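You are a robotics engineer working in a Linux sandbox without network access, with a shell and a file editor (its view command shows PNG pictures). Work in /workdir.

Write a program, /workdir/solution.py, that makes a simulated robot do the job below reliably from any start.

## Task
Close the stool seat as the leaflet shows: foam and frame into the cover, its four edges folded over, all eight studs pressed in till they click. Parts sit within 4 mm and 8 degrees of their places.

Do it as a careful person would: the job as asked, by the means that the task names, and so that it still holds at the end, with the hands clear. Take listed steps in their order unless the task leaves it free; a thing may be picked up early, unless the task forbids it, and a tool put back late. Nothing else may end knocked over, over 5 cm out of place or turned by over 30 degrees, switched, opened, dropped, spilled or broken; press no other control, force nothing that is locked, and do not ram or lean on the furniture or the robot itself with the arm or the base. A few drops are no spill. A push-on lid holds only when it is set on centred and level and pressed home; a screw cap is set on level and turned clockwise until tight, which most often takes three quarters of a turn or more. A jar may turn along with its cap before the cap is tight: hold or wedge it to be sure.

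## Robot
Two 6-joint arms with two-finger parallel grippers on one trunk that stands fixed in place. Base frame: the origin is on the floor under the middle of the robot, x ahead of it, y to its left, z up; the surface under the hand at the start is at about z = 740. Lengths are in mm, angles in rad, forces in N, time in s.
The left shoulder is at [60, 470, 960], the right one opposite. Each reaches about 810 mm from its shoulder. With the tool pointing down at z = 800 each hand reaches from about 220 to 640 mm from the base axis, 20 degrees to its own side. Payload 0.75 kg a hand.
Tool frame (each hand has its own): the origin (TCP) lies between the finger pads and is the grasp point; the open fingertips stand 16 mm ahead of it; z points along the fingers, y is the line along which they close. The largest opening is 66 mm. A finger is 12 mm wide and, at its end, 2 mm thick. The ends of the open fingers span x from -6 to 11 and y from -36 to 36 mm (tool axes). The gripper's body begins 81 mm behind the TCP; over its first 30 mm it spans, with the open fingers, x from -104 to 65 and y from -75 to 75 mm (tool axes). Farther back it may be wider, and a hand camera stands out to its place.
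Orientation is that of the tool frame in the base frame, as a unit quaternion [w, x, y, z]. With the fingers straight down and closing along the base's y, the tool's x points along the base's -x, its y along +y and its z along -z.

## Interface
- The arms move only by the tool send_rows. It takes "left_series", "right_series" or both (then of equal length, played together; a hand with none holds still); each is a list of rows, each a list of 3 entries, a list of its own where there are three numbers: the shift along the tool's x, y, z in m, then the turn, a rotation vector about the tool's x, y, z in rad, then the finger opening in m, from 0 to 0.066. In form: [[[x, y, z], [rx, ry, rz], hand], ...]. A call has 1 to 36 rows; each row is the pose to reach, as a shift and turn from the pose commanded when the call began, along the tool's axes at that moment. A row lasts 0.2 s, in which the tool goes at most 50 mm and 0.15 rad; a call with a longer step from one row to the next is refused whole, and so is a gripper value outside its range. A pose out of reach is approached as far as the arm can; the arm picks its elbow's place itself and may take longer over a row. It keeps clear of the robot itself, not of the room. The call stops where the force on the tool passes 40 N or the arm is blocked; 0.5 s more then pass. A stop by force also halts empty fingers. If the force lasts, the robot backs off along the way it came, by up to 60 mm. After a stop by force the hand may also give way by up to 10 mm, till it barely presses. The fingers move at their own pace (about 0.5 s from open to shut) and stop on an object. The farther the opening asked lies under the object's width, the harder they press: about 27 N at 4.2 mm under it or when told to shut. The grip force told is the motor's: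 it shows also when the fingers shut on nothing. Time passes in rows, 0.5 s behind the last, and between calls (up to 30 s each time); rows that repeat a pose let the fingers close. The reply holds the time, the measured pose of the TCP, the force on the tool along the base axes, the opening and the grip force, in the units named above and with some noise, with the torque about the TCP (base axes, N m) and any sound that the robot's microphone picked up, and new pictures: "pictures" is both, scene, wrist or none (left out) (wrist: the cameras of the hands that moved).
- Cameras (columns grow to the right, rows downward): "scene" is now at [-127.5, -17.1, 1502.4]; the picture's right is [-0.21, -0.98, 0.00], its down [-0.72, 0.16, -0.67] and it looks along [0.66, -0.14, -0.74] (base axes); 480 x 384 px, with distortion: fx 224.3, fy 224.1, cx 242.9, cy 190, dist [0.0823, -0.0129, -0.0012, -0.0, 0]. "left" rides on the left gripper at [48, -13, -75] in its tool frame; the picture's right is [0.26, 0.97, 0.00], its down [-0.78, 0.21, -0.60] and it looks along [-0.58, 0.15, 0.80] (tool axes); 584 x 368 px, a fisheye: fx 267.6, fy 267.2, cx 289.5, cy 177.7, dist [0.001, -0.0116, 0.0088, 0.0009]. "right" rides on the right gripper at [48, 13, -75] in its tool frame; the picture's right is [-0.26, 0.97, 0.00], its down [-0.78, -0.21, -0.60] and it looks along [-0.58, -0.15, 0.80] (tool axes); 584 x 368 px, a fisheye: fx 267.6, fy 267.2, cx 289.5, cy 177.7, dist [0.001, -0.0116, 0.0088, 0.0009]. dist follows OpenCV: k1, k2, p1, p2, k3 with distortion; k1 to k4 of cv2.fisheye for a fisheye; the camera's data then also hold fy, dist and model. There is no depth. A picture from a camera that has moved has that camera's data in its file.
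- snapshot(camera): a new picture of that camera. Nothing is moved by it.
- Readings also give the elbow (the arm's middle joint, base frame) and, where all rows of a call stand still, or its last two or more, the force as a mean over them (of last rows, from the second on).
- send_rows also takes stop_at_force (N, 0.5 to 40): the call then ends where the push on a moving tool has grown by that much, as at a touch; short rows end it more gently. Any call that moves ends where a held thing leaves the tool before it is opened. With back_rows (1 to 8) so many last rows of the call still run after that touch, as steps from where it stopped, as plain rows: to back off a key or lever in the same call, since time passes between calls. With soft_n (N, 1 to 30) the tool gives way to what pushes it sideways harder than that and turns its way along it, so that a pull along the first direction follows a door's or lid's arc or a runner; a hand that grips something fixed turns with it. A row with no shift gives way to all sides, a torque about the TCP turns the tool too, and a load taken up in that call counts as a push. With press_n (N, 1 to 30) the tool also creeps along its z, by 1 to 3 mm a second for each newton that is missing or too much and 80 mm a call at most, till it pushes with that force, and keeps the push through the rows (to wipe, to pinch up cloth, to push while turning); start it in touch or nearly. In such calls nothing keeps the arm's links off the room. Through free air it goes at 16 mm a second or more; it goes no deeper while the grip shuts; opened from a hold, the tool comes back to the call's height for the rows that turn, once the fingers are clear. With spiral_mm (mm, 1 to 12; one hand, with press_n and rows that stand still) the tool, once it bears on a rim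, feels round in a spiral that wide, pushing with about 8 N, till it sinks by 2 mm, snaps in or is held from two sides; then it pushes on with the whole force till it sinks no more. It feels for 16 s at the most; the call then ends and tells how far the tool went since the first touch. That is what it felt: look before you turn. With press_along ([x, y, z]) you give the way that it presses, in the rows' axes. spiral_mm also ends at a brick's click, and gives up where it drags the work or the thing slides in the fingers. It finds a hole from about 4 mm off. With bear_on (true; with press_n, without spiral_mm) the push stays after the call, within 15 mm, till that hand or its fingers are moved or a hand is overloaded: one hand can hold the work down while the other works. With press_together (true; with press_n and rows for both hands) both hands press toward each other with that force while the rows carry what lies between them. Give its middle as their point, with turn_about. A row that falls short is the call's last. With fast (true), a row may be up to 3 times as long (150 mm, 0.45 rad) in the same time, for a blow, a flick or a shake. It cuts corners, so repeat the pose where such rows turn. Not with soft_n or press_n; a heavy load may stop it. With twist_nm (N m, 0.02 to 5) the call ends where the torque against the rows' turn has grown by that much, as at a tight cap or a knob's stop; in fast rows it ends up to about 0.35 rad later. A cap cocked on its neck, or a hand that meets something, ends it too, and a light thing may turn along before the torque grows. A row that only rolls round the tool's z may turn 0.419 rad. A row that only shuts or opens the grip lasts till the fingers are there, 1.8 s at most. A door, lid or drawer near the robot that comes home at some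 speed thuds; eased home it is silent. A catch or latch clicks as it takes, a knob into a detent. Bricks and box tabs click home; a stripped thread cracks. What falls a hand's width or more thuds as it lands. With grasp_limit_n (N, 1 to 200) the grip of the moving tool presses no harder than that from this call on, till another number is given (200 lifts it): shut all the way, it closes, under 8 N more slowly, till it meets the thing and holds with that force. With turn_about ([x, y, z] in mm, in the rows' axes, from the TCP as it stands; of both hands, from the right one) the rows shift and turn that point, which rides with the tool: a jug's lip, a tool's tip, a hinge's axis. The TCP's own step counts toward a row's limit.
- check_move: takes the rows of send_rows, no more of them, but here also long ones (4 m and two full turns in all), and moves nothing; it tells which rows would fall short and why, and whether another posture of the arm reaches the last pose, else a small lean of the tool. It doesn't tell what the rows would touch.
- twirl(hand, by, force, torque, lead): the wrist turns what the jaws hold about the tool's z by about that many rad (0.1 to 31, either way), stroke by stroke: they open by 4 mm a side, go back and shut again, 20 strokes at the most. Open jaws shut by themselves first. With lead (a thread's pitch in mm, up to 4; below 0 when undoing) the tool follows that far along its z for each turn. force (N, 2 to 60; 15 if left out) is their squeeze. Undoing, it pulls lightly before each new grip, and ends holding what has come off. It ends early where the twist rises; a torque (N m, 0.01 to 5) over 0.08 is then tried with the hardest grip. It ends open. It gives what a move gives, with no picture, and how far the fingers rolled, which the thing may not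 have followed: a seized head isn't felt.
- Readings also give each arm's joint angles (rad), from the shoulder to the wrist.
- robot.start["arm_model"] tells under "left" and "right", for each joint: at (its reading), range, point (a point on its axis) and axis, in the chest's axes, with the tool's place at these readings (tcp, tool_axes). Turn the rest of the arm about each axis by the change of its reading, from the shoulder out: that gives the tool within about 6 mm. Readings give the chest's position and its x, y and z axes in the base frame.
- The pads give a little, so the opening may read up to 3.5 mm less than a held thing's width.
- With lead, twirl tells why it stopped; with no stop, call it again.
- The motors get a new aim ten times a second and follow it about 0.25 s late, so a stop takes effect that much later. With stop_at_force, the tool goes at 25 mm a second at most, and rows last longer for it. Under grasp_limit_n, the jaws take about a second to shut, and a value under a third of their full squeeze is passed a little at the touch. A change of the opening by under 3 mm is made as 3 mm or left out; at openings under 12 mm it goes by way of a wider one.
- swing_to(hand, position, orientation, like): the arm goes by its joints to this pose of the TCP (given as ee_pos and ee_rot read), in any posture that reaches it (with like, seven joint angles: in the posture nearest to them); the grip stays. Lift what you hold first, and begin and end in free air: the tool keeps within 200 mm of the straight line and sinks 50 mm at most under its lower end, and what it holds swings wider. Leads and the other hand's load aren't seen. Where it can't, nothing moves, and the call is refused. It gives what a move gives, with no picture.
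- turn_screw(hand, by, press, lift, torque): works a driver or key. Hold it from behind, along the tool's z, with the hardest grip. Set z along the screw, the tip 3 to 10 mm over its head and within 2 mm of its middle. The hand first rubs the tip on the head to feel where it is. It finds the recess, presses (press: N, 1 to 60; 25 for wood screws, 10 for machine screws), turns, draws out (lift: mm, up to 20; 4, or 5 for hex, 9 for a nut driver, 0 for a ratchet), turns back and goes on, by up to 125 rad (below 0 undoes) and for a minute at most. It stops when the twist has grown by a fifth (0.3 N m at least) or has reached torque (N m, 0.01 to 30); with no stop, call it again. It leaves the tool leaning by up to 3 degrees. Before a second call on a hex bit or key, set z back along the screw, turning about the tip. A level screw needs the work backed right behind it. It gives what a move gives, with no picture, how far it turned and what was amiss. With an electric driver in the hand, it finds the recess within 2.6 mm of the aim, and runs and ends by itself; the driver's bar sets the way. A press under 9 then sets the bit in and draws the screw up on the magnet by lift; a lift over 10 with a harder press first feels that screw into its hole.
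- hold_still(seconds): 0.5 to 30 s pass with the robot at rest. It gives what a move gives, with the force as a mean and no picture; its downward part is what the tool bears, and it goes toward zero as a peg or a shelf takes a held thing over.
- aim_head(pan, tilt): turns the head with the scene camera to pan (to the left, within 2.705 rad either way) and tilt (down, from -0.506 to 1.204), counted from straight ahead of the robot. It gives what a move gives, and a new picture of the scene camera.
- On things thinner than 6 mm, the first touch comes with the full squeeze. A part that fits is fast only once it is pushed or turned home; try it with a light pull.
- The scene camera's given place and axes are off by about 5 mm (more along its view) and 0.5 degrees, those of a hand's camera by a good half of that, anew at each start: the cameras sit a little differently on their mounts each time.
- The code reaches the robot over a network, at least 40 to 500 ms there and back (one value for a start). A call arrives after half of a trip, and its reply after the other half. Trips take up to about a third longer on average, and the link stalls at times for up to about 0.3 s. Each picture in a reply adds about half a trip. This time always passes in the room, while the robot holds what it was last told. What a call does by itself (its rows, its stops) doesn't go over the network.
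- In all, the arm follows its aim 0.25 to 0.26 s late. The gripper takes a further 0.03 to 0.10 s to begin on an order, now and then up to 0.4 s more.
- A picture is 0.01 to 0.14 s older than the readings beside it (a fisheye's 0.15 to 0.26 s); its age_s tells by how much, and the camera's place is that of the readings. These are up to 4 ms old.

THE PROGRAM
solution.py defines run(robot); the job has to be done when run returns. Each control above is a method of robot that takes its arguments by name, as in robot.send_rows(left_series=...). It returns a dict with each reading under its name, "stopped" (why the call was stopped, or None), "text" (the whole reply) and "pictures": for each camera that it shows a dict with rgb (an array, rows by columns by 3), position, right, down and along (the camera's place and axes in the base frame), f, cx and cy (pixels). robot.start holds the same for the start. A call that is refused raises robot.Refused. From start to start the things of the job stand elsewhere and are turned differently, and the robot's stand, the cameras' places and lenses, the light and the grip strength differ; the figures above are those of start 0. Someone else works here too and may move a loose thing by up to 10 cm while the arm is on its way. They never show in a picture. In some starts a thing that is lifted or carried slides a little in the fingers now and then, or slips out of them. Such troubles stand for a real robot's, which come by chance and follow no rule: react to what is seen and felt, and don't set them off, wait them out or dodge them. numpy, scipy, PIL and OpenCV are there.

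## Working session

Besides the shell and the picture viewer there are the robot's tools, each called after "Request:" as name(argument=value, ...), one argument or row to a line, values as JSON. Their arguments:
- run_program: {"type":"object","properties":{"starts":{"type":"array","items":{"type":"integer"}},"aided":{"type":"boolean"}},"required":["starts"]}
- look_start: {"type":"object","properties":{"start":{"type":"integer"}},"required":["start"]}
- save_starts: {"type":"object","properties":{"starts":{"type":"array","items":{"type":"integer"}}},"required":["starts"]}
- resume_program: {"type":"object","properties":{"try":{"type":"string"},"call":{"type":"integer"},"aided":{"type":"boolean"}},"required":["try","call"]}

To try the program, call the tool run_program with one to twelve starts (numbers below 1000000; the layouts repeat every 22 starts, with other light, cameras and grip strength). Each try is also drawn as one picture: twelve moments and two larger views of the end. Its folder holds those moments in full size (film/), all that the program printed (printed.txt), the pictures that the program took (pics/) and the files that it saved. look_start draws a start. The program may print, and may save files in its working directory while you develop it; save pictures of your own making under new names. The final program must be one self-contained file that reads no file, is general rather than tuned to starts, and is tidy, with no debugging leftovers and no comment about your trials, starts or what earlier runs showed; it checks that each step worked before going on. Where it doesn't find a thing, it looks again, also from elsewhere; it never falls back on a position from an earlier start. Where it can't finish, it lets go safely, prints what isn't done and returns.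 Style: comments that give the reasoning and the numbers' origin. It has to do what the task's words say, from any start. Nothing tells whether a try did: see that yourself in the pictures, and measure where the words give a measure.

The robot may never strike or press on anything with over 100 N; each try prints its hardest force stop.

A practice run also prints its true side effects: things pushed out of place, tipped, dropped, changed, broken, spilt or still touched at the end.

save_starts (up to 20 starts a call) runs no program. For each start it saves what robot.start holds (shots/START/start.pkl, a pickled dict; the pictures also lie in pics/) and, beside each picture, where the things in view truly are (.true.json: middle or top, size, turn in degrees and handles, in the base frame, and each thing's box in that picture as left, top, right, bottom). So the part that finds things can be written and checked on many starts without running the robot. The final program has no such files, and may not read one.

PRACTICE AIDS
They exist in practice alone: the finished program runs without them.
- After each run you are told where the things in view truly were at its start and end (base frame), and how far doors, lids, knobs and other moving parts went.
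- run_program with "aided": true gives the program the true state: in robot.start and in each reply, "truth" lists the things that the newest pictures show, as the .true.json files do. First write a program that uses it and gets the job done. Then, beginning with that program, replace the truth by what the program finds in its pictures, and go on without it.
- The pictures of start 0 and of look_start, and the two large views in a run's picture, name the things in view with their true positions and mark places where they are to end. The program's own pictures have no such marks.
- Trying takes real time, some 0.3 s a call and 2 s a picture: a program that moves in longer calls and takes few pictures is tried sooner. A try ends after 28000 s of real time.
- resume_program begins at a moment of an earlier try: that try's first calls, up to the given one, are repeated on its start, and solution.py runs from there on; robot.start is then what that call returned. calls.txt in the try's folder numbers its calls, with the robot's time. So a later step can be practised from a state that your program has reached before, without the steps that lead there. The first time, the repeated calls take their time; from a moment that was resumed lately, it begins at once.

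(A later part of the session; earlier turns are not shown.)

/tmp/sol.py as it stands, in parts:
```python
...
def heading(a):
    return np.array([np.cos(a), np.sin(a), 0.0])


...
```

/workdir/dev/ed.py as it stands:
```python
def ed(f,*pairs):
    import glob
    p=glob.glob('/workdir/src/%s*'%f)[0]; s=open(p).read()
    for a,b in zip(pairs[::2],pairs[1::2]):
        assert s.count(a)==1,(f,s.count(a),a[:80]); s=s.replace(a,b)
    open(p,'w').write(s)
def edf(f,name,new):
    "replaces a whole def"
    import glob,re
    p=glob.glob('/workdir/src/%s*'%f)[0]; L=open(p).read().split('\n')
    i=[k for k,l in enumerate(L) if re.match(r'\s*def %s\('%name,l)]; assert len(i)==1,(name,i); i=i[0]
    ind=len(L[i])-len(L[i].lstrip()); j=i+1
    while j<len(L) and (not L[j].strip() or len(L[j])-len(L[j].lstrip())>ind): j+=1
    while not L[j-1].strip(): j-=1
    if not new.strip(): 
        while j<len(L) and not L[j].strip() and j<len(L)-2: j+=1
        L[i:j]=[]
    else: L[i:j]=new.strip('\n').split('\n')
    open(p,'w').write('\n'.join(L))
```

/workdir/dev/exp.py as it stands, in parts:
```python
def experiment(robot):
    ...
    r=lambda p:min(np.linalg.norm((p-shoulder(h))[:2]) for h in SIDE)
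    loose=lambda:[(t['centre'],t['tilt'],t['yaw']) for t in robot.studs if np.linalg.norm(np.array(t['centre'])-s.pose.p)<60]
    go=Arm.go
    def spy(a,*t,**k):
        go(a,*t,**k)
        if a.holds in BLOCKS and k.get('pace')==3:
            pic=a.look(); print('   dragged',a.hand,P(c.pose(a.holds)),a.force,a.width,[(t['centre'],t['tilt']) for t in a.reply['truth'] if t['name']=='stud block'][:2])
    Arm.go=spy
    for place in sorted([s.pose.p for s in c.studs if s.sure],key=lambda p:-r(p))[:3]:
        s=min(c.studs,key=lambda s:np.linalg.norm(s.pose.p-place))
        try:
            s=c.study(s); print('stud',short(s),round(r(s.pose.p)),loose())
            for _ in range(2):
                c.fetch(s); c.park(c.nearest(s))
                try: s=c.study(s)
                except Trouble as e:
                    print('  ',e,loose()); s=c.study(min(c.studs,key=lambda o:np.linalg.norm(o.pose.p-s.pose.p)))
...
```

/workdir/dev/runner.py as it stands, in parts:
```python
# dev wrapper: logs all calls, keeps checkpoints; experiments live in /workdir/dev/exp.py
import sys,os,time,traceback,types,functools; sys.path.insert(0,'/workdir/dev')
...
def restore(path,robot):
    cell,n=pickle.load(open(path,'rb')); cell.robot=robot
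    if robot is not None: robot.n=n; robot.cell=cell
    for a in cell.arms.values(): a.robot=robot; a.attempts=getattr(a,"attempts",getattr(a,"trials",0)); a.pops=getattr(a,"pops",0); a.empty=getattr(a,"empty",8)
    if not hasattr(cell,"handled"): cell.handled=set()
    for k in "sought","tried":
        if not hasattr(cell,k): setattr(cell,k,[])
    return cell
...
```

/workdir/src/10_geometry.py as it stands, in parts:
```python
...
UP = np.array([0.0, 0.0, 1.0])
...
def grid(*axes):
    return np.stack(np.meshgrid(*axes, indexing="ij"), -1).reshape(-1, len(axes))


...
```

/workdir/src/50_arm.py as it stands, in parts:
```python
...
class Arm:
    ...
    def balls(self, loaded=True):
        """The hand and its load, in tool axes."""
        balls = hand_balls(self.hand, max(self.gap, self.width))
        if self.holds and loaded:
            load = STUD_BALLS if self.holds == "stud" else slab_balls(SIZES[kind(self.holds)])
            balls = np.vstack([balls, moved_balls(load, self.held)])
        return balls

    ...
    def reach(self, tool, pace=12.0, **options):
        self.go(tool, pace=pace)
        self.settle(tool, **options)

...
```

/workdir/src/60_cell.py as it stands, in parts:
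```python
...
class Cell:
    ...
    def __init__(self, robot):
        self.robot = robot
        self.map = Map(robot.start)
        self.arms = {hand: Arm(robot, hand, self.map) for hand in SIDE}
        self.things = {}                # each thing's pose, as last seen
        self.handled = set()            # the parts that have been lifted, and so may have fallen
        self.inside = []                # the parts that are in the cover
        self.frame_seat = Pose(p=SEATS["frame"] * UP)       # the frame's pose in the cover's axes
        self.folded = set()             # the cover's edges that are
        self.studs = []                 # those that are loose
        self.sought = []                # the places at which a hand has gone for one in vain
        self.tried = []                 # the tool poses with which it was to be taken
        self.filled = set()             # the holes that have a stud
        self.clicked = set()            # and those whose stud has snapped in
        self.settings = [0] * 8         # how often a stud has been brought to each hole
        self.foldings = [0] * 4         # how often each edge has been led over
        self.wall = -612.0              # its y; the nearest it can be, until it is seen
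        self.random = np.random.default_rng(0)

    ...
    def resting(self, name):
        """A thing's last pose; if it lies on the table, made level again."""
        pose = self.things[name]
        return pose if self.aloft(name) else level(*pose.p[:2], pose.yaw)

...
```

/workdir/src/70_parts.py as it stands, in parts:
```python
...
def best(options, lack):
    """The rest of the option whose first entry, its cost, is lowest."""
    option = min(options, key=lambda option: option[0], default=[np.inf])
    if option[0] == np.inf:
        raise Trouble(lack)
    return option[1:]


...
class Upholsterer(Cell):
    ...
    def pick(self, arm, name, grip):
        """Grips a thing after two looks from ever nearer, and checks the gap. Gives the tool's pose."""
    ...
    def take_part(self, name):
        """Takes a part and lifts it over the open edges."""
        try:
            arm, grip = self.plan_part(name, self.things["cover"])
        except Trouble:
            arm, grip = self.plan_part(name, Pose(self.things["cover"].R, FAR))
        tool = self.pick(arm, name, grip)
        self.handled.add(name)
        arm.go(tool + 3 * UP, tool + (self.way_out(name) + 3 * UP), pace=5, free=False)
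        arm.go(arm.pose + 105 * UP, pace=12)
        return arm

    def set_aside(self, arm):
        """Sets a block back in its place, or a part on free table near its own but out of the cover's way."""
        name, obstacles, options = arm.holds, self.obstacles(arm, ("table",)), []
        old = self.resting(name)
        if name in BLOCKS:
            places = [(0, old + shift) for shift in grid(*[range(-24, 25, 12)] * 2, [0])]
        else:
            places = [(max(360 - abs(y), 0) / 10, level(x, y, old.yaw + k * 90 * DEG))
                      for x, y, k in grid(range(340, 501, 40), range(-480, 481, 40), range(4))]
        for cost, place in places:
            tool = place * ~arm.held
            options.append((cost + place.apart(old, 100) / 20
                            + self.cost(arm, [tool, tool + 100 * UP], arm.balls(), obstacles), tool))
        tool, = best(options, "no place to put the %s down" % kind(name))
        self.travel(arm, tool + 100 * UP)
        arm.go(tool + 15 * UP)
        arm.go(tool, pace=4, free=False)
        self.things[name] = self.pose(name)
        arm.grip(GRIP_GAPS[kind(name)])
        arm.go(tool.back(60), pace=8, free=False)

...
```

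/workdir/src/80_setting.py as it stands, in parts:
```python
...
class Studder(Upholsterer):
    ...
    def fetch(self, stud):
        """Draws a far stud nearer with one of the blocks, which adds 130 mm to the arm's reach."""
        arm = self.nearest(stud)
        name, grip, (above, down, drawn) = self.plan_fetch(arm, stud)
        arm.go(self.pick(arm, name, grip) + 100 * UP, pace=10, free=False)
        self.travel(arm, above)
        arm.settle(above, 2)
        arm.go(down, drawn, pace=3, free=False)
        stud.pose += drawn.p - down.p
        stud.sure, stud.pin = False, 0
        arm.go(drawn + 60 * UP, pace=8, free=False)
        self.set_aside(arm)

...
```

```bash
cd /workdir && cat src/50_arm.py; sed -n 1,60p src/10_geometry.py; cat src/25_shapes.py
```

```text
# ---------------------------------------------------------------- moving an arm

# N m per rad, from the force read against how far a command lay beyond the table.
STIFFNESS = np.array([220.0, 220.0, 220.0, 60.0, 60.0, 60.0])


def friction_lag(hand, q, way):
    """By how much each joint rests off its command after moving that way (+1, -1).

    Measured in free air. The shoulder's friction grows with the lever of the hand's weight."""
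    _, wrist, _, R, _ = links(hand, q)
    lever = np.hypot(*(wrist + 90 * R[:, 2] - shoulder(hand))[:2]) / 1000
    falling = np.array([0.17, 0.2 + 4.7 * lever, 0.65, 0.2, 0.4, 0.2])
    rising = np.array([-0.17, 0.25, -0.05, -0.2, -0.1, -0.2])
    return (rising + falling + way * (rising - falling)) / 2 * DEG


class Arm:
    """Moves one arm in true coordinates, making up for its errors and its friction."""

    def __init__(self, robot, hand, chart):
        self.robot, self.hand, self.map = robot, hand, chart
        self.gap = 66.0
        self.holds = None                       # the name of its load
        self.gripped = self.held = None         # the load's pose in tool axes, at first and now
        self.empty = 0.0                        # the opening under which the load is lost
        self.attempts = 0                       # how often it has tried to put this load in its place
        self.snaps = self.pops = 0              # studs heard to go in, and to come out again
        self.take(robot.start)
        self.aim = self.read.copy()             # the joints as last commanded
        self.way = np.zeros(6)                  # how each joint last moved
        self.sag = np.zeros(6)                  # lag beyond the friction's, as under a load

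    def take(self, reply):
        self.reply = reply
        self.read = read_joints(reply, self.hand)
        self.width = reply[self.hand + "_finger_gap"]
        self.force = np.array(reply[self.hand + "_force"], float)
        heard = str(reply.get("heard"))
        self.snaps += heard.count("snap")
        self.pops += heard.count("pop")

    @property
    def q(self):
        return self.map.true_joints(self.hand, self.read)

    @property
    def pose(self):
        return forward(self.hand, self.q)

    def balls(self, loaded=True):
        """The hand and its load, in tool axes."""
        balls = hand_balls(self.hand, max(self.gap, self.width))
        if self.holds and loaded:
            load = STUD_BALLS if self.holds == "stud" else slab_balls(SIZES[kind(self.holds)])
            balls = np.vstack([balls, moved_balls(load, self.held)])
        return balls

    def joints(self, tool):
        q = inverse(self.hand, tool)
        if q is None:
            raise Trouble("a place is out of the %s arm's reach" % self.hand)
        return q

    def send(self, aims, **options):
        """Plays commanded joint angles as rows."""
        steps, aims = [], [np.minimum(aim, JOINT_HIGH - 0.002) for aim in aims]
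        for a, b in zip([self.aim] + aims, aims):       # a row may go 50 mm and 0.15 rad
            size = forward(self.hand, a).apart(forward(self.hand, b), 333) / 45
            steps += list(np.linspace(a, b, int(size) + 2)[1:])
        for first in range(0, len(steps), 36):
            part, origin = steps[first:first + 36], ~forward(self.hand, self.aim)
            rows = [[(step.p / 1000).tolist(), rot_vector(step.R).tolist(), self.gap / 1000]
                    for step in (origin * forward(self.hand, a) for a in part)]
            self.take(self.robot.send_rows(**{self.hand + "_series": rows}, **options))
            self.aim = self.read.copy() if self.reply["stopped"] else part[-1].copy()
            if self.holds and self.width < self.empty:
                lost, self.holds = self.holds, None
                raise Trouble("the %s has slipped out of the fingers" % lost)
            if self.reply["stopped"]:
                raise Trouble("the %s arm was stopped: %s" % (self.hand, self.reply["stopped"]))

    def resync(self):
        """Rows count from the last command, which is known for sure only after a swing."""
        tool = forward(self.hand, self.aim)
        x, y, z, w = Rotation.from_matrix(tool.R).as_quat()
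        self.take(self.robot.swing_to(hand=self.hand, position=tool.p.tolist(), orientation=[w, x, y, z],
                                      like=np.insert(self.aim, 2, 0).tolist()))
        self.sag[:] = 0

    def grip(self, gap):
        """Sets the fingers, letting go of any load, and tells where they stop."""
        self.holds = None
        if gap != self.gap:
            self.gap = float(gap)
            self.send([self.aim] * 3)
        return self.width

    def carry(self, name, pose):
        self.holds, self.attempts, self.empty = name, 0, min(self.width / 2, 8)
        self.gripped = self.held = ~self.pose * pose

    def follow(self, path, pace=28.0, free=True):
        """Leads the joints along a path of true angles, at `pace` mm a row.

        A joint stays put while its command lies within its friction band, so each
        command stands at that end of the band towards which the joint is to move.
        What lag is left in free air is made up for in the next move."""
        goals = np.array([self.read] + [self.map.read_joints(self.hand, q) for q in path])
        moves = np.array([jacobian(self.hand, (a + b) / 2) @ (b - a) for a, b in zip(goals, goals[1:])])
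        lengths = np.maximum(np.linalg.norm(moves[:, :3], axis=1), 330 * np.linalg.norm(moves[:, 3:], axis=1))
        along = np.r_[0, np.cumsum(lengths + 1e-6)]
        count = int(along[-1] / pace) + 1
        speeds = np.r_[0.35, 0.7, np.ones(count - 1), 0.7, 0.35] if along[-1] > 12 else np.ones(count)
        before, aim, aims = self.read, self.aim, []
        for s in np.cumsum(speeds) / speeds.sum() * along[-1]:
            goal = np.array([np.interp(s, along, g) for g in goals.T])
            moving = np.abs(goal - before) > 0.03 * DEG
            self.way = np.where(moving, np.sign(goal - before), self.way)
            before = np.where(moving, goal, before)
            aim = np.where(moving, goal - friction_lag(self.hand, goal, self.way) - self.sag, aim)
            aims.append(aim)
        moved = np.abs(aim - self.aim) > 1e-9
        self.send(aims + [aim] * int(along[-1] < 60))      # a row more lets it come to rest
        if free:
            lag = self.read - self.aim - friction_lag(self.hand, self.read, self.way)
            self.sag += moved * (0.3 if along[-1] > 100 else 0.7) * (lag - self.sag)

    def go(self, *tools, pace=15.0, free=True):
        """Moves the tool in straight lines from pose to pose."""
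        path = []
        for a, b in zip((self.pose,) + tools, tools):
            path += [self.joints(a.toward(b, s)) for s in np.linspace(0, 1, int(a.apart(b, 170) / 10) + 2)[1:]]
        self.follow(path, pace, free)

    def settle(self, tool, within=1.2, point=TIP, degrees=2.0):
        """Corrects in free air until a point of the tool is that near its place, and its axes too."""
        for _ in range(2):
            if np.linalg.norm(rot_vector(tool.R @ self.pose.R.T)) > degrees * DEG:
                self.follow([self.joints(tool)], 6)
        for _ in range(8):
            miss = tool(point) - self.pose(point)
            if np.linalg.norm(miss) < within:
                break
            self.creep(point, self.pose(point) + miss * min(0.8, 4 / np.linalg.norm(miss)))

    def reach(self, tool, pace=12.0, **options):
        self.go(tool, pace=pace)
        self.settle(tool, **options)

    def creep(self, point, place):
        """A small step of a point of the tool, by the three big joints alone.

        The wrist's joints answer small steps with jumps of half a degree. A joint that
        turns back crosses only so much of its friction band as cannot make it overshoot."""
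        now, J = self.pose, jacobian(self.hand, self.q)
        J = J[:3] + np.cross(J[3:].T, now.R @ point).T
        step = np.r_[np.linalg.solve(J[:, :3], place - now(point)), 0, 0, 0]
        step *= np.abs(step) > 0.03 * DEG
        before, self.way = self.way, np.where(step != 0, np.sign(step), self.way)
        band = friction_lag(self.hand, self.read, before) - friction_lag(self.hand, self.read, self.way)
        self.send(list(np.linspace(self.aim, self.aim + step + band * [0.5, 0.9, 0.5, 0, 0, 0], 3)[1:]))

    def heave(self, height):
        """Raises a load by the shoulder alone, about 1 N a step.

        The elbow of a stretched arm would only wind up against its friction."""
        goal = self.pose.p[2] + height
        for _ in range(12):
            if self.pose.p[2] < goal:
                way = jacobian(self.hand, self.q)[:3, 1]
                self.creep(np.zeros(3), self.pose.p + 2.5 * way / way[2])

    def nudge(self, shift):
        """Shifts the command itself, which in contact changes the push."""
        self.send(list(np.linspace(self.aim, self.joints(forward(self.hand, self.aim) + shift), 3)[1:]))

    def drive(self, tool, pace):
        """Goes to a pose against a load, adding to the command what the joints give."""
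        way = unit(tool.p - self.pose.p)
        self.go(tool, pace=pace, free=False)
        for _ in range(5):
            short = (tool(TIP) - self.pose(TIP)) @ way
            if short < 1.5 or self.force @ way < -30:
                break
            self.nudge(min(short + 1, 8) * way)

    def push(self, force):
        """Adds a force (N) at the fingertips, by winding each joint up as far as that takes."""
        J = jacobian(self.hand, self.q)
        step = (J[:3].T + np.cross(J[3:].T, self.pose.R @ TIP)) @ force / 1000 / STIFFNESS
        self.send([self.aim + step / 2, self.aim + step])

    def look(self, margin=4):
        """A picture from the hand at rest, with the fingers masked."""
        self.send([self.aim] * 2, pictures="wrist")
        pic = Picture(self.hand, self.reply["pictures"][self.hand])
        pic.q, pic.gap = self.read, self.width
        return self.mask(self.map.correct(pic), margin)

    def mask(self, pic, margin):
        pic.free = np.zeros_like(pic.free)
        cv2.circle(pic.free, tuple(int(c) for c in pic.c), 272, 1, -1)      # the fisheye's disc
        for hull in finger_hulls(pic.gap):
            edges = np.concatenate([np.linspace(a, b, 5) for a, b in itertools.combinations(hull, 2)])
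            uv = pic.pixels((~self.map.seat(self.hand))(edges))
            cv2.fillConvexPoly(pic.free, cv2.convexHull(np.round(uv).astype(np.int32)), 0)
        pic.free = cv2.erode(pic.free, cv2.getStructuringElement(cv2.MORPH_ELLIPSE, (2 * margin + 1,) * 2))
        return pic


"""Closes a stool seat: foam and frame into the cover, four edges over, eight studs in.

The arms are soft and their readings are off by degrees, so the program first
calibrates each arm and camera against the parts on the table, and then fits the
parts' outlines to a hand camera's picture before every grip and every placing.
A step is checked by sight, by the fingers' gap or by a stud's snap. One that has
not worked raises Trouble, and is tried again after a new look round.

Lengths are in mm, angles in rad and forces in N; poses are in the base frame.
Grips, views and routes are chosen by costs on one scale: 1 is a slight drawback,
10 a last resort, and what is out of reach or would collide is infinite.
"""
import itertools

import cv2
import numpy as np
from scipy.ndimage import gaussian_filter1d
from scipy.spatial.distance import cdist
from scipy.spatial.transform import Rotation

DEG = np.pi / 180
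TABLE = 740.0       # the height of the table's top, as the task gives it
UP = np.array([0.0, 0.0, 1.0])


class Trouble(Exception):
    """A step did not work; the message says what is wrong."""


# ---------------------------------------------------------------- geometry

def rot_y(a):
    c, s = np.cos(a), np.sin(a)
    return np.array([[c, 0, s], [0, 1, 0], [-s, 0, c]])


def rot_z(a):
    c, s = np.cos(a), np.sin(a)
    return np.array([[c, -s, 0], [s, c, 0], [0, 0, 1]])


def rot(vector):
    return cv2.Rodrigues(np.asarray(vector, float))[0]


def rot_vector(R):
    return Rotation.from_matrix(R).as_rotvec()


def unit(v):
    return v / (np.linalg.norm(v, axis=-1, keepdims=True) + 1e-12)


def wrap(a, period=2 * np.pi):
    return (a + period / 2) % period - period / 2


def heading(a):
    return np.array([np.cos(a), np.sin(a), 0.0])

# ---------------------------------------------------------------- the parts
# All sizes are measured in the hand cameras' pictures. A part's own x runs along
# its longer side, and its origin lies under its middle.

RIM = 49.0                      # height of the cover's wall, where the edges hinge
HINGE = (141.0, 126.0)          # of the short (0, 2) and the long edges (1, 3)
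OPEN = 134 * DEG                # an edge as it lies at first
SEATS = {"foam": 4.0, "frame": 44.0}    # the heights at which they lie in the cover
FRAME_TOP, SEAT_TOP = 64.0, 68.0        # the frame's upper face, and a folded edge's
WINDOW = (81.0, 71.0)           # half the frame's opening; the webbing is at its bottom
SIZES = {"foam": (135, 120, 40), "frame": (136, 121, 20), "block": (90, 20, 24)}
HOLES = np.array([(x * a, y * b, 0.0) for x, y in ((70, 102), (117, 58)) for b in (1, -1) for a in (1, -1)])
EDGE_HOLES = (4, 6), (0, 1), (5, 7), (2, 3)
OUT = np.array([1.0, 0.0, 0.0])
INSIDE = 4                      # the part number of what is not outline; the edges have 0 to 3

FOAM = joined([rectangle(SIZES["foam"], 40, 1, 14), joined([hole([x, 0, 40], 23, 32) for x in (37, -37)], INSIDE)])
FRAME_MIDDLE = joined([rectangle(WINDOW, 20, -1, 8)] + [hole(c + 20 * UP, 3.4, 8) for c in HOLES], INSIDE)
FRAME = joined([rectangle(SIZES["frame"], 20, 1, 10), FRAME_MIDDLE])
EYELET, EYELET_HOLE = (hole([0, 0, 0], radius, 40) for radius in (7.25, 4.7))
BLOCK = rectangle(SIZES["block"], 24, 1, 3)
# The leaflet is an A3 board that leans back by 30 degrees; its origin is under its front edge.
LEAFLET = joined([line([2, -210, 4], [2, 210, 4], -OUT, step=12),
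                  line([150, -210, 261], [150, 210, 261], OUT, step=12),
                  line([2, 210, 4], [150, 210, 261], [0, 1, 0], step=14),
                  line([2, -210, 4], [150, -210, 261], [0, -1, 0], step=14)])
OUTLINES = {"foam": FOAM, "frame": FRAME, "block": BLOCK, "leaflet": LEAFLET}
# Weights of red, green and blue: wood is red against the table, but less blue than the cover.
COLOURS = {"cover": (0.33, 0, 0.67), "block": (1.2, 0, -0.8), "eyelet": (-1, 0, 2)}


def kind(name):
    return name.split()[0]


def frame_shifted(points, part, x, y, turn):
    return np.where((part == INSIDE)[:, None], level(x, y, turn, 0)(points), points)


def squashed(points, part, share):
    return points * [1 - share, 1, 1]


def edge_outline(k, folded):
    """Cover edge k: it rises 14 mm from the hinge, then runs 41.5 mm inward."""
    half, spacing = ((84.7, 58), (99.8, 70))[k % 2]
    if folded:      # its upper face with the eyelets' dark rings, and its fold against the table
        z = SEAT_TOP - RIM
        parts = [line([-39, -half, z], [-39, half, z], -OUT, step=8),
                 line([-1, -half - 22, z - 0.7], [-1, half + 22, z - 0.7], OUT, -OUT, step=10)]
        parts += [hole([-24, s * spacing, z + 0.2], 7.25, 16) for s in (1, -1)]
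    else:           # its lower face with the mitres and the eyelets' holes
        parts = [line([-41.5, -half, 13.9], [-41.5, half, 13.9], -OUT, -UP)]
        for s in (1, -1):
            parts += [line([-41.5, s * half, 13.9], [-15.5, s * (half + 26), 13.9], [-1, s, 0], -UP, 4),
                      hole([-26.4, s * spacing, 13.9], 4.9, 10, -UP)]
    return joined(parts, k).moved(quarter(k) * Pose(rot_y(0 if folded else OPEN), [HINGE[k % 2], 0, RIM]))


# The fingers' shape is measured in the hand cameras' pictures too.

def finger_outline(gap):
    """The three edges by which the hand camera sees each fingertip, in tool axes."""
    parts = []
    for s in (1, -1):
        far, near, outer = ([x, s * (gap / 2 + y), 16] for x, y in ((-1.7, 0), (7.8, 0), (7.8, 2.3)))
        parts += [line(far, np.add(far, [-10.7, s * 2.9, -30]), [0, s, 0], -UP, 2.6, 4.5),
                  line(far, near, [0, s, -0.2], -UP, 1.5, 1.5),
                  line(outer, np.add(outer, [5.2, s * 10.5, -25]), [-1, 0, -0.5], -UP, 2.2, 4)]
    return joined(parts)


def finger_hulls(gap):
    """Corners of each finger's blade and of its root, in tool axes."""
    blade = [(x, y, 16) for x in (-1.7, 7.8) for y in (0, 2.3)]
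    heel = [(x, y, -44) for x in (-23.2, 20.3) for y in (5.9, 27.4)]
    root = [(x, y, z) for x in (-24, 26) for y in (6, 44) for z in (-42, -74)]
    return [(np.array(hull, float) + [0, gap / 2, 0]) * [1, s, 1]
            for hull in (blade + heel, root) for s in (1, -1)]


TIP = np.array([3.0, 0.0, 16.0])        # midway between the fingertips' ends, in tool axes
PINCH = np.array([3.0, 0.0, 12.0])      # where they take a stud's head
```

```bash
cd /workdir && for r in runs/078_*; do echo == $r; cat $r/printed.txt | cut -c1-260; grep -n "block\|set_aside\|fetch\|grip" $r/trace.txt | cut -c1-170 | head -60; done
```

```text
== runs/078_start78
stud stud(772.7 -319.9 759.2 y158.9 t3.2) sure=True pin=8 728 [([774.0, -322.0, 754.0], 0, 87.0)]
   dragged right (672.4 -343.3 764.0 y12.2 t15.4) [15.4  2.6 -6.1] 39.8 [([679.0, -342.0, 784.0], 6)]
   a stud is not where it was [([758.0, -326.0, 750.0], 90, 103.0)]
  -> stud(748.0 -324.5 749.2 y-138.7 t89.8) sure=True pin=10 703 [([758.0, -326.0, 750.0], 90, 103.0)]
   dragged right (650.8 -344.0 774.4 y12.1 t20.0) [13.9  3.1 -3.9] 39.8 [([658.0, -344.0, 787.0], 18)]
  -> stud(694.3 -334.0 747.8 y-172.9 t88.8) sure=True pin=11 649 [([704.0, -336.0, 750.0], 90, 102.0)]
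stud stud(728.2 226.2 759.5 y159.4 t3.9) sure=True pin=9 711 [([730.0, 227.0, 754.0], 0, 10.0)]
   dragged left (628.1 242.0 769.6 y170.2 t20.5) [15.2 -6.2 -5.2] 39.4 [([638.0, 243.0, 786.0], 13)]
   a stud is not where it was [([696.0, 233.0, 750.0], 90, 71.0), ([659.0, 182.0, 754.0], 180, 37.0), ([678.0, 277.0, 754.0], 0, 172.0)]
  -> stud(687.2 234.2 749.3 y-158.4 t89.9) sure=True pin=10 670 [([696.0, 233.0, 750.0], 90, 71.0), ([659.0, 182.0, 754.0], 180, 37.0), ([678.0, 277.0, 754.0], 0, 172.0)]
   dragged left (593.9 269.6 774.9 y159.3 t20.1) [13.9 -5.8 -5.1] 39.8 [([602.0, 269.0, 787.0], 18), ([593.0, -408.0, 752.0], 0)]
  -> stud(639.0 255.0 747.6 y165.3 t89.8) sure=True pin=10 618 [([646.0, 252.0, 750.0], 90, 71.0), ([678.0, 277.0, 754.0], 0, 172.0)]
stud stud(711.8 -424.1 758.7 y135.8 t1.4) sure=True pin=10 653 [([713.0, -421.0, 754.0], 0, 82.0)]
trouble a stud is out of reach
calls 356 pics 24 real 246 s cpu 15
2: 223   grip -> right 66 65.9 at [ 367.87 -108.05  992.61] F[ 2.9  2.8 -4.4]
5: 225 fetch stud(772.7 -319.9 759.2 y158.9 t3.2) sure=True pin=8
6: 225   grip -> right 66 65.9 at [ 736.97 -360.    828.47] F[7.9 0.9 2. ]
7: 227   sight -> block right n72/72 s1.00 (592.7 -408.5 739.9 y90.0 t0.1)
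8: 233   sight -> block right n72/72 s1.00 (592.8 -408.6 739.9 y90.1 t0.2)
9: 236   grip -> right 0 39.8 at [ 590.91 -453.04  746.29] F[ 7.7 -3.9  6.8]
10: 246   set_aside right
11: 250     grip -> right 66 65.5 at [ 590.93 -451.54  747.84] F[-1.5  1.5  0.4]
13: 252   grip -> right 66 65.5 at [ 326.1  -437.74  994.58] F[ 9.1 -0.5  1.8]
14: 254       sight -> block right n24/72 s0.96 (591.0 -407.4 740.2 y89.5 t0.0)
18: 254   grip -> right 66 65.5 at [ 653.88 -323.43  838.11] F[-1.2  0.1  2.2]
21: 256   grip -> right 66 65.5 at [ 703.68 -351.89  805.43] F[-16.5  -2.1   1.6]
24: 258 fetch stud(748.0 -324.5 749.2 y-138.7 t89.8) sure=True pin=10
25: 258   grip -> right 66 65.5 at [ 722.85 -385.37  817.37] F[-20.2   2.3   2.6]
26: 260   sight -> block right n72/72 s1.00 (591.0 -406.4 739.9 y89.6 t0.0)
27: 262   sight -> block right n72/72 s1.00 (591.0 -406.0 739.7 y89.6 t0.2)
28: 266   grip -> right 0 39.8 at [ 590.39 -450.85  747.82] F[ 2.7 -1.6  5.7]
29: 278   set_aside right
30: 282     grip -> right 66 65.5 at [ 589.59 -451.17  748.42] F[-2.9  1.1  0. ]
32: 284   grip -> right 66 65.5 at [ 327.25 -439.42  995.41] F[ 9.6 -1.   1.4]
33: 286       sight -> block right n25/72 s1.00 (589.3 -406.1 739.2 y89.2 t0.0)
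37: 286   grip -> left 66 65.9 at [325.46 437.48 993.28] F[ 9.6 -1.4  2.4]
40: 288 fetch stud(728.2 226.2 759.5 y159.4 t3.9) sure=True pin=9
41: 289   grip -> left 66 65.9 at [689.33 251.49 813.77] F[-16.2   5.    2. ]
42: 291   sight -> block left n67/72 s0.93 (593.1 249.1 740.3 y89.9 t0.3)
43: 295   sight -> block left n66/72 s0.92 (592.8 249.0 740.2 y89.9 t0.3)
44: 299   grip -> left 0 39.4 at [594.64 292.94 748.85] F[-15.7   0.8   6.1]
45: 312   set_aside left
46: 316     grip -> left 66 65.9 at [585.23 292.36 752.09] F[-0.3 -0.4 -0.1]
48: 318   grip -> left 66 65.9 at [326.96 437.52 996.19] F[ 9.5 -0.7  2.6]
49: 320       sight -> block left n40/72 s1.00 (585.4 248.1 739.0 y90.1 t0.2)
53: 320   grip -> left 66 65.9 at [622.49 225.29 824.14] F[-6.6  3.4  1.4]
56: 322 fetch stud(687.2 234.2 749.3 y-158.4 t89.9) sure=True pin=10
57: 322   grip -> left 66 65.9 at [642.81 257.98 808.65] F[16.6 -5.9 -3.8]
58: 324   sight -> block left n72/72 s1.00 (585.1 246.9 740.2 y89.9 t0.5)
59: 326   sight -> block left n72/72 s1.00 (585.0 247.4 740.2 y89.9 t0.5)
60: 329   grip -> left 0 39.8 at [585.67 290.93 746.8 ] F[-10.9   1.4   3.5]
61: 337   set_aside left
62: 341     grip -> left 66 65.5 at [574.75 291.57 748.23] F[ 1.  -0.4  0.7]
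64: 343   grip -> left 66 65.5 at [328.61 438.01 996.86] F[ 9.1 -0.4  2.2]
65: 345       sight -> block left n55/72 s1.00 (574.7 247.5 739.8 y90.0 t0.1)
69: 345   grip -> right 66 65.5 at [ 325.97 -438.61  994.75] F[8.4 1.2 2.1]
72: 347   grip -> right 66 65.5 at [ 680.14 -475.21  826.26] F[-18.5   3.2   1.3]
73: 349       sight -> block right n37/72 s1.00 (589.5 -406.1 739.2 y89.1 t0.2)
76: 349 fetch stud(711.8 -424.1 758.7 y135.8 t1.4) sure=True pin=10
77: 349 TROUBLE in fetch a stud is out of reach
```

```bash
cd /workdir && cat > /tmp/e1.py <<'E'
import sys; sys.path.insert(0,'/workdir/dev')
from ed import *
ed('60','''        self.handled = set() ''','''        self.homes = {}                 # where each block that has been used belongs
        self.handled = set() ''')
ed('70','''        old = self.resting(name)
        if name in BLOCKS:
            places = [(0, old + shift) for shift in grid(*[range(-24, 25, 12)] * 2, [0])]
''','''        old = self.homes.get(name) or self.resting(name)
        if name in BLOCKS:      # a stud may have come to lie close to its place
            places = [(np.linalg.norm(shift), old + shift) for shift in grid(*[range(-24, 25, 6)] * 2, [0])]
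''','''        arm.go(tool + 15 * UP)
        arm.go(tool, pace=4, free=False)
        self.things''','''        arm.reach(tool + 15 * UP, within=3)
        arm.go(tool, pace=4, free=False)
        self.things''')
ed('80','''        arm.go(self.pick(arm, name, grip) + 100 * UP, pace=10, free=False)
''','''        tool = self.pick(arm, name, grip)
        self.homes.setdefault(name, self.resting(name))
        arm.go(tool + 100 * UP, pace=10, free=False)
''')
E
python3 /tmp/e1.py; sed -i 's/    for k in "sought","tried":/    if not hasattr(cell,"homes"): cell.homes={}\n    for k in "sought","tried":/' dev/runner.py; cp dev/stub.py solution.py; cat dev/stub.py; cat dev/lib.py | head -20; sed -n 60,130p src/10_geometry.py
```

```text
import sys; sys.path.insert(0,'/workdir/dev')
from runner import run
# dev helper: loads the program's parts into one namespace
import glob,pickle,json,sys
for _f in sorted(glob.glob('/workdir/src/*.py')): exec(compile(open(_f).read(),_f,'exec'))
np.set_printoptions(precision=2,suppress=True,linewidth=170)
def save(n,im): cv2.imwrite(n,np.ascontiguousarray(np.clip(im,0,255).astype(np.uint8)[...,::-1]))
def zoom(im,k): return cv2.resize(np.clip(im,0,255).astype(np.uint8),None,fx=k,fy=k,interpolation=cv2.INTER_CUBIC)
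def tile(ims,cols):
    h=max(i.shape[0] for i in ims);w=max(i.shape[1] for i in ims)
    W=np.zeros((h*((len(ims)+cols-1)//cols),w*min(cols,len(ims)),3),np.uint8)
    for k,i in enumerate(ims): W[h*(k//cols):h*(k//cols)+i.shape[0],w*(k%cols):w*(k%cols)+i.shape[1]]=np.clip(i,0,255)
    return W
def dots(im,uv,k,col,r=1):
    for u in np.reshape(uv,(-1,2)):
        if np.abs(u).max()<5000: cv2.circle(im,tuple(int(round(v)) for v in ((u+.5)*k-.5)*16),r*16,col,-1,cv2.LINE_AA,4)
def scatter(x,y,col=None,size=(520,400),title=''):
    x,y=np.asarray(x,float),np.asarray(y,float); im=np.full((size[1],size[0],3),255,np.uint8)
    lo=np.array([x.min(),y.min()]); hi=np.array([x.max(),y.max()])+1e-9
    P=lambda a,b:(int(45+(a-lo[0])/(hi[0]-lo[0])*(size[0]-60)),int(size[1]-25-(b-lo[1])/(hi[1]-lo[1])*(size[1]-45)))
    for t in np.linspace(0,1,5):
        a,b=lo+t*(hi-lo); cv2.line(im,P(a,lo[1]),P(a,hi[1]),(220,)*3); cv2.line(im,P(lo[0],b),P(hi[0],b),(220,)*3)


def bearing(v):
    return np.arctan2(v[1], v[0])


def off_ray(points, eye, target):
    way = unit(target - eye)
    return np.linalg.norm(points - eye - np.maximum((points - eye) @ way, 0)[..., None] * way, axis=-1)


def grid(*axes):
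    return np.stack(np.meshgrid(*axes, indexing="ij"), -1).reshape(-1, len(axes))


def tool_axes(azimuth, lean=0.0):
    """Tool closing level and across the azimuth, its tips leant that way.

    With a positive lean the hand camera is on the low side of the hand."""
    return rot_z(azimuth) @ rot_y(np.pi - lean)


class Pose:
    """Axes R and origin p. pose(points) and pose * other carry into the outer frame."""

    def __init__(self, R=np.eye(3), p=(0, 0, 0)):
        self.R, self.p = R, np.array(p, float)

    def __call__(self, points):
        return np.asarray(points, float) @ self.R.T + self.p

    def __mul__(self, other):
        return Pose(self.R @ other.R, self(other.p))

    def __invert__(self):
        return Pose(self.R.T, -self.p @ self.R)

    def __add__(self, shift):
        return Pose(self.R, self.p + shift)

    def back(self, distance):
        return self + -distance * self.R[:, 2]

    def toward(self, other, share):
        turn = rot(rot_vector(other.R @ self.R.T) * share)
        return Pose(turn @ self.R, self.p + (other.p - self.p) * share)

    def apart(self, other, lever):
        """The distance to another pose; a turn counts as the shift at a lever's end."""
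        return np.linalg.norm(np.r_[other.p - self.p, lever * rot_vector(other.R @ self.R.T)])

    @property
    def yaw(self):
        return bearing(self.R[:, 0])

    @property
    def tilt(self):
        return np.arccos(np.clip(self.R[2, 2], -1, 1))


def level(x, y, yaw, z=TABLE):
    return Pose(rot_z(yaw), (x, y, z))


def pinned(R, point, place):
    """The pose with axes R that has a point of its own at a place."""
    return Pose(R, place - R @ point)


# The arm, as robot.start["arm_model"] and the readings give it: base yaw,
# shoulder, elbow and a roll-pitch-roll wrist. The left arm's yaw and rolls
```

Request:
resume_program(
  try="067_start78",
  call=223,
  aided=true,
)

```text
start 78: the program ran to its end; ended at 917 s after 155 calls; force stops 0; side effects: wseat block1 was pushed out of place; wseat block1 is still touched; picture: runs/079_start78/film.png
truly, at the start (base frame, mm): sewn seat cover middle [420.0, -39.0, 764.0], turned 101.0 degrees; cored foam cushion middle [379.0, 298.0, 760.0], turned 100.0 degrees; webbed stool frame middle [384.0, -383.0, 750.0], turned 6.0 degrees; seat stud middle [730.0, 227.0, 754.0], turned 10.0 degrees; seat stud middle [620.0, 187.0, 761.0], turned 136.0 degrees; seat stud middle [615.0, 387.0, 754.0], turned 119.0 degrees; seat stud middle [678.0, 277.0, 754.0], turned 172.0 degrees; seat stud middle [659.0, -471.0, 754.0], turned 36.0 degrees; seat stud middle [713.0, -421.0, 754.0], turned 82.0 degrees; seat stud middle [774.0, -322.0, 754.0], turned 87.0 degrees; seat stud middle [646.0, -411.0, 754.0], turned -98.0 degrees; notched rail middle [468.0, 735.0, 764.0], turned -90.0 degrees; left cover edge middle [451.0, -196.0, 790.0], turned to 132.1 degrees (shut 0.0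, open 140.0); long cleat middle [403.0, 822.0, 746.0], turned -90.0 degrees; back cover edge middle [278.0, -66.0, 790.0], turned to 132.1 degrees (shut 0.0, open 140.0); front cover edge middle [563.0, -11.0, 790.0], turned to 132.1 degrees (shut 0.0, open 140.0)
truly, at the end (base frame, mm): sewn seat cover middle [375.0, -8.0, 764.0], turned 92.0 degrees; cored foam cushion middle [378.0, -10.0, 764.0], turned -88.0 degrees; webbed stool frame middle [374.0, -8.0, 794.0], turned -88.0 degrees; seat stud middle [661.0, 245.0, 750.0], turned 58.0 degrees; seat stud middle [661.0, 185.0, 754.0], turned 48.0 degrees; seat stud middle [615.0, 387.0, 754.0], turned 119.0 degrees; seat stud middle [678.0, 277.0, 754.0], turned 172.0 degrees; seat stud middle [659.0, -471.0, 754.0], turned 36.0 degrees; seat stud middle [704.0, -338.0, 750.0], turned 101.0 degrees; seat stud middle [622.0, -413.0, 754.0], turned -81.0 degrees; stud block middle [373.0, -439.0, 983.0], turned 180.0 degrees; left cover edge middle [381.0, -136.0, 803.0], turned to -0.0 degrees (shut 0.0, open 140.0); right cover edge middle [370.0, 120.0, 803.0], turned to -0.0 degrees (shut 0.0, open 140.0); notched rail middle [468.0, 735.0, 764.0], turned -90.0 degrees; stud block middle [592.0, 248.0, 752.0], turned -90.0 degrees
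truly, parts that move: left cover edge turns from 0 (shut) to 140 (open) degrees: 132.1 at the start, -0 to 132.1 on the way, -0 at the end; back cover edge turns from 0 (shut) to 140 (open) degrees: 132.1 at the start, -0 to 132.1 on the way, -0 at the end; front cover edge turns from 0 (shut) to 140 (open) degrees: 132.1 at the start, -0 to 132.1 on the way, -0 at the end; right cover edge turns from 0 (shut) to 140 (open) degrees: -0 at the start, -0 to -0 on the way, -0 at the end
stud stud(771.4 -320.9 760.8 y159.1 t0.9) sure=True pin=8 727 [([774.0, -322.0, 754.0], 0, 87.0)]
   dragged right (671.0 -342.4 764.5 y12.4 t15.9) [15.4  2.4 -6.7] 39.8 [([677.0, -341.0, 785.0], 5), ([596.0, 250.0, 752.0], 0)]
   a stud is not where it was [([757.0, -325.0, 750.0], 90, 100.0)]
  -> stud(748.4 -321.5 748.1 y179.0 t89.7) sure=True pin=11 704 [([757.0, -325.0, 750.0], 90, 100.0)]
   dragged right (653.4 -345.8 774.6 y12.0 t19.9) [14.7  3.  -4.9] 39.8 [([660.0, -344.0, 787.0], 19), ([596.0, 250.0, 752.0], 0)]
  -> stud(695.1 -335.5 747.5 y-174.6 t88.6) sure=True pin=12 649 [([704.0, -338.0, 750.0], 90, 101.0)]
stud stud(729.0 225.7 758.4 y159.5 t3.0) sure=True pin=9 712 [([730.0, 227.0, 754.0], 0, 10.0)]
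   dragged left (629.5 240.6 776.8 y170.1 t19.9) [15.  -5.9 -4.5] 39.8 [([639.0, 243.0, 792.0], 15), ([595.0, -411.0, 752.0], 0)]
   a stud is not where it was [([713.0, 234.0, 750.0], 90, 69.0), ([661.0, 185.0, 754.0], 180, 48.0), ([678.0, 277.0, 754.0], 0, 172.0)]
  -> stud(705.0 235.8 747.7 y166.2 t89.7) sure=True pin=9 686 [([713.0, 234.0, 750.0], 90, 69.0), ([678.0, 277.0, 754.0], 0, 172.0)]
   dragged left (608.0 250.8 775.9 y170.2 t19.8) [14.7 -6.4 -3.9] 39.4 [([617.0, 251.0, 787.0], 19), ([595.0, -411.0, 752.0], 0)]
  -> stud(652.7 248.2 749.4 y-35.0 t90.4) sure=True pin=13 633 [([661.0, 245.0, 750.0], 90, 58.0), ([678.0, 277.0, 754.0], 0, 172.0)]
stud stud(712.2 -417.4 758.0 y136.5 t2.4) sure=True pin=8 654 [([713.0, -421.0, 754.0], 0, 82.0)]
   dragged right (611.5 -426.4 773.9 y4.2 t20.3) [13.6  1.7 -5.2] 39.8 [([619.0, -426.0, 790.0], 15), ([592.0, 248.0, 752.0], 0)]
  -> stud(643.3 -412.8 760.6 y-124.3 t1.3) sure=True pin=10 586 [([687.0, -422.0, 750.0], 90, 93.0), ([646.0, -411.0, 754.0], 0, -98.0)]
   dragged right (515.3 -426.9 772.8 y5.2 t20.4) [10.   1.1 -6.5] 39.8 [([523.0, -426.0, 793.0], 10), ([592.0, 248.0, 752.0], 0)]
trouble no place to put the block down
GAVE UP no place to put the block down
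calls 378 pics 31 real 271 s cpu 16
```

Request:
resume_program(
  try="068_start82",
  call=244,
  aided=true,
)

```text
start 82: the program ran to its end; ended at 1033 s after 185 calls; force stops 0; side effects: wseat block0 was pushed out of place; wseat block0 is still touched; picture: runs/080_start82/film.png
truly, at the start (base frame, mm): sewn seat cover middle [376.0, -111.0, 764.0], turned -96.0 degrees; cored foam cushion middle [393.0, 264.0, 760.0], turned -10.0 degrees; webbed stool frame middle [384.0, -453.0, 750.0], turned 3.0 degrees; seat stud middle [548.0, 32.0, 754.0], turned 126.0 degrees; seat stud middle [786.0, -364.0, 754.0], turned -153.0 degrees; seat stud middle [648.0, -202.0, 754.0], turned -116.0 degrees; seat stud middle [736.0, -413.0, 754.0], turned 89.0 degrees; right cover edge middle [360.0, -271.0, 790.0], turned to 132.1 degrees (shut 0.0, open 140.0); notched rail middle [468.0, 735.0, 764.0], turned -90.0 degrees; long cleat middle [403.0, 822.0, 746.0], turned -90.0 degrees; back cover edge middle [521.0, -126.0, 790.0], turned to 132.1 degrees (shut 0.0, open 140.0); front cover edge middle [232.0, -96.0, 790.0], turned to 132.1 degrees (shut 0.0, open 140.0); stud block middle [596.0, -410.0, 752.0], turned -90.0 degrees
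truly, at the end (base frame, mm): sewn seat cover middle [377.0, -6.0, 764.0], turned -91.0 degrees; cored foam cushion middle [378.0, -7.0, 764.0], turned 89.0 degrees; webbed stool frame middle [376.0, -5.0, 794.0], turned 89.0 degrees; seat stud middle [596.0, 223.0, 750.0], turned 62.0 degrees; seat stud middle [605.0, 386.0, 754.0], turned -105.0 degrees; seat stud middle [571.0, 32.0, 754.0], turned 71.0 degrees; seat stud middle [768.0, -364.0, 750.0], turned -90.0 degrees; seat stud middle [581.0, -557.0, 754.0], turned 165.0 degrees; seat stud middle [718.0, -414.0, 750.0], turned 93.0 degrees; stud block middle [378.0, 437.0, 975.0], turned 0.0 degrees; right cover edge middle [375.0, -133.0, 803.0], turned to -0.0 degrees (shut 0.0, open 140.0); left cover edge middle [380.0, 122.0, 803.0], turned to -0.0 degrees (shut 0.0, open 140.0); stud block middle [615.0, -410.0, 752.0], turned -91.0 degrees; notched rail middle [468.0, 735.0, 764.0], turned -90.0 degrees
truly, parts that move: right cover edge turns from 0 (shut) to 140 (open) degrees: 132.1 at the start, -0 to 132.1 on the way, -0 at the end; back cover edge turns from 0 (shut) to 140 (open) degrees: 132.1 at the start, -0 to 132.1 on the way, -0 at the end; front cover edge turns from 0 (shut) to 140 (open) degrees: 132.1 at the start, -0 to 132.1 on the way, -0 at the end; left cover edge turns from 0 (shut) to 140 (open) degrees: -0 at the start, -0 to -0 on the way, -0 at the end
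stud stud(714.4 259.7 759.6 y145.7 t0.5) sure=True pin=8 687 [([720.0, 262.0, 754.0], 0, -171.0)]
   dragged left (617.5 290.6 774.2 y162.1 t20.4) [15.2 -4.4 -4.9] 39.5 [([631.0, 287.0, 789.0], 14), ([596.0, -410.0, 752.0], 0)]
   a stud is not where it was [([695.0, 272.0, 750.0], 90, -110.0)]
  -> stud(684.0 273.9 748.6 y157.1 t89.8) sure=True pin=10 654 [([695.0, 272.0, 750.0], 90, -110.0)]
   dragged left (589.2 301.5 773.1 y162.6 t19.9) [13.3 -5.6 -5.5] 39.5 [([602.0, 298.0, 785.0], 17), ([596.0, -410.0, 752.0], 0)]
  -> stud(630.3 293.9 750.0 y-17.2 t90.2) sure=True pin=17 597 [([644.0, 287.0, 750.0], 90, -109.0)]
stud stud(730.6 -415.2 762.8 y-163.8 t2.5) sure=True pin=8 673 [([736.0, -413.0, 754.0], 0, 89.0)]
   dragged right (630.8 -423.1 773.8 y4.8 t20.0) [14.9  1.3 -4.8] 39.5 [([642.0, -423.0, 790.0], 12), ([594.0, 249.0, 752.0], 0)]
   a stud is not where it was [([718.0, -414.0, 750.0], 90, 93.0)]
  -> stud(781.8 -365.3 763.2 y142.8 t3.3) sure=True pin=8 729 [([786.0, -364.0, 754.0], 0, -153.0)]
   dragged right (678.6 -379.8 769.4 y8.7 t15.2) [15.1  2.8 -6.1] 39.5 [([688.0, -381.0, 785.0], 8), ([594.0, 249.0, 752.0], 0)]
   a stud is not where it was [([768.0, -364.0, 750.0], 90, -90.0), ([718.0, -414.0, 750.0], 90, 93.0)]
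  -> stud(758.1 -363.0 751.1 y-0.3 t90.5) sure=True pin=11 706 [([768.0, -364.0, 750.0], 90, -90.0)]
stud stud(660.2 188.2 759.8 y135.6 t2.3) sure=True pin=10 663 [([663.0, 185.0, 754.0], 0, 111.0)]
   dragged left (551.5 239.0 771.9 y155.5 t20.2) [11.9 -4.8 -5.3] 39.8 [([566.0, 234.0, 791.0], 12), ([615.0, -410.0, 752.0], 0)]
   a stud is not where it was [([648.0, 196.0, 750.0], 90, 66.0)]
  -> stud(639.4 199.8 747.1 y-53.1 t90.0) sure=True pin=12 639 [([648.0, 196.0, 750.0], 90, 66.0)]
   dragged left (550.1 241.1 775.1 y155.6 t19.8) [12.1 -5.8 -3.8] 39.5 [([562.0, 237.0, 786.0], 19), ([615.0, -410.0, 752.0], 0)]
trouble no place to put the block down
GAVE UP no place to put the block down
calls 429 pics 35 real 338 s cpu 23
```

```bash
cd /workdir && grep -n "block\|set_aside\|fetch\|grip\|note_studs\|TROUBLE" runs/080_start82/trace.txt | cut -c1-200 | sed -n 28,75p
```

```text
35: 297   set_aside left
36: 302     grip -> left 66 65.5 at [587.23 296.86 750.67] F[-8.1  1.2  4.7]
38: 304   grip -> left 66 66.1 at [327.63 438.49 996.29] F[10.1 -0.8  2.3]
39: 306       sight -> block left n48/72 s1.00 (586.0 252.5 740.7 y89.7 t0.4)
40: 306     note_studs -> 7 known; (630 294 750 t90 p17) (598 397 758 t3 p10)
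43: 306   grip -> right 66 65.8 at [ 327.39 -440.24  994.83] F[8.7 2.  1.7]
44: 308     note_studs -> 7 known; (732 -411 762 t1 p7)
46: 308   grip -> right 66 65.8 at [ 684.18 -442.54  817.47] F[-14.5   1.8   2.3]
47: 310       sight -> block right n37/72 s1.00 (588.4 -410.1 740.3 y89.7 t0.3)
48: 310     note_studs -> 8 known; (731 -415 763 t3 p8) (782 -365 763 t1 p6)
50: 310 fetch stud(730.6 -415.2 762.8 y-163.8 t2.5) sure=True pin=8
51: 311   grip -> right 66 65.8 at [ 687.08 -356.84  827.22] F[-20.3  -8.2   1. ]
52: 314   sight -> block right n72/72 s1.00 (589.8 -406.8 741.8 y89.9 t0.1)
53: 316   sight -> block right n72/72 s1.00 (590.0 -407.2 741.2 y89.9 t0.4)
54: 321   grip -> right 0 39.5 at [ 588.69 -452.05  746.82] F[-4.1  0.   5. ]
55: 327   set_aside right
56: 331     grip -> right 66 65.5 at [ 610.53 -451.31  748.7 ] F[-10.    0.3   2.8]
58: 333   grip -> right 66 65.5 at [ 326.1  -439.25  994.93] F[8.5 0.2 2.9]
59: 335       sight -> block right n39/72 s0.97 (609.5 -409.8 741.2 y89.1 t0.2)
60: 335     note_studs -> 7 known; (780 -363 764 t0 p6)
61: 335   TROUBLE in see_stud a stud is not where it was
63: 335   grip -> right 66 65.5 at [ 648.79 -401.63  806.96] F[-15.5  -4.7   2.1]
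64: 337     note_studs -> 7 known; (783 -361 763 t2 p6)
66: 337   grip -> right 66 65.5 at [ 743.6  -394.28  833.73] F[-1.5 -0.1  2.1]
67: 339       sight -> block right n38/72 s0.97 (609.0 -409.6 741.1 y89.0 t0.3)
68: 339     note_studs -> 7 known; (782 -365 763 t3 p8)
70: 339 fetch stud(781.8 -365.3 763.2 y142.8 t3.3) sure=True pin=8
71: 339   grip -> right 66 65.5 at [ 721.8  -319.76  826.52] F[-14.   -6.5   1.7]
72: 341   sight -> block right n72/72 s1.00 (610.2 -406.3 741.9 y89.2 t0.2)
73: 351   sight -> block right n72/72 s1.00 (610.0 -406.5 742.0 y89.2 t0.3)
74: 354   grip -> right 0 39.8 at [ 608.94 -450.17  745.68] F[ 7.7 -1.9  3.7]
75: 362   set_aside right
76: 366     grip -> right 66 65.5 at [ 611.16 -450.65  745.95] F[-7.1 -0.4  4.3]
78: 368   grip -> right 66 65.8 at [ 329.74 -436.96  995.21] F[ 8.8 -0.2  1.7]
79: 370       sight -> block right n28/72 s0.97 (608.9 -406.0 740.6 y89.3 t0.0)
80: 370     note_studs -> 8 known; (705 -412 752 t89 p14) (758 -359 749 t90 p11)
81: 370   TROUBLE in see_stud a stud is not where it was
83: 370   grip -> right 66 65.8 at [ 695.83 -413.01  832.43] F[-17.7  -0.5   1.6]
84: 372     note_studs -> 8 known; (758 -363 751 t90 p11)
87: 372   grip -> left 66 66.1 at [328.33 440.78 997.29] F[10.3 -1.8  1.4]
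88: 374       sight -> block left n56/72 s0.98 (587.2 251.8 740.7 y89.9 t0.2)
89: 374     note_studs -> 8 known; (601 402 756 t2 p12) (632 295 750 t90 p17) (660 188 760 t2 p10)
91: 374 fetch stud(660.2 188.2 759.8 y135.6 t2.3) sure=True pin=10
92: 375   grip -> left 66 66.1 at [622.09 183.53 812.06] F[-17.   11.8   1.6]
93: 377   sight -> block left n72/72 s1.00 (585.8 252.1 741.4 y89.5 t0.2)
94: 381   sight -> block left n71/72 s0.99 (586.2 252.0 742.0 y89.5 t0.2)
95: 385   grip -> left 0 39.8 at [587.81 316.13 748.61] F[-11.9   1.3   4.6]
96: 394   set_aside left
```

```bash
cd /workdir && cat > /tmp/e2.py <<'E'
import sys; sys.path.insert(0,'/workdir/dev')
from ed import *
ed('70','''        old = self.homes.get(name) or self.resting(name)
        if name in BLOCKS:      # a stud may have come to lie close to its place
            places = [(np.linalg.norm(shift), old + shift) for shift in grid(*[range(-24, 25, 6)] * 2, [0])]
''','''        old, margin = self.homes.get(name) or self.resting(name), 2 if name in BLOCKS else 8
        if name in BLOCKS:      # a stud may have come to lie close to its place, which it may leave by 50 mm
            places = [(far, old + far * heading(k * 30 * DEG)) for far, k in grid(range(0, 43, 6), range(12))]
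''','''arm.balls(), obstacles), tool))
        tool, = best(options, "no place to put''','''arm.balls(), obstacles, margin), tool))
        tool, = best(options, "no place to put''')
E
python3 /tmp/e2.py; python3 - <<'E'
import re
p='/workdir/dev/exp.py'; s=open(p).read()
s=s.replace("key=lambda p:-r(p))[:3]","key=lambda p:-r(p))[:2]")
open(p,'w').write(s)
E
```

```text
(no output)
```

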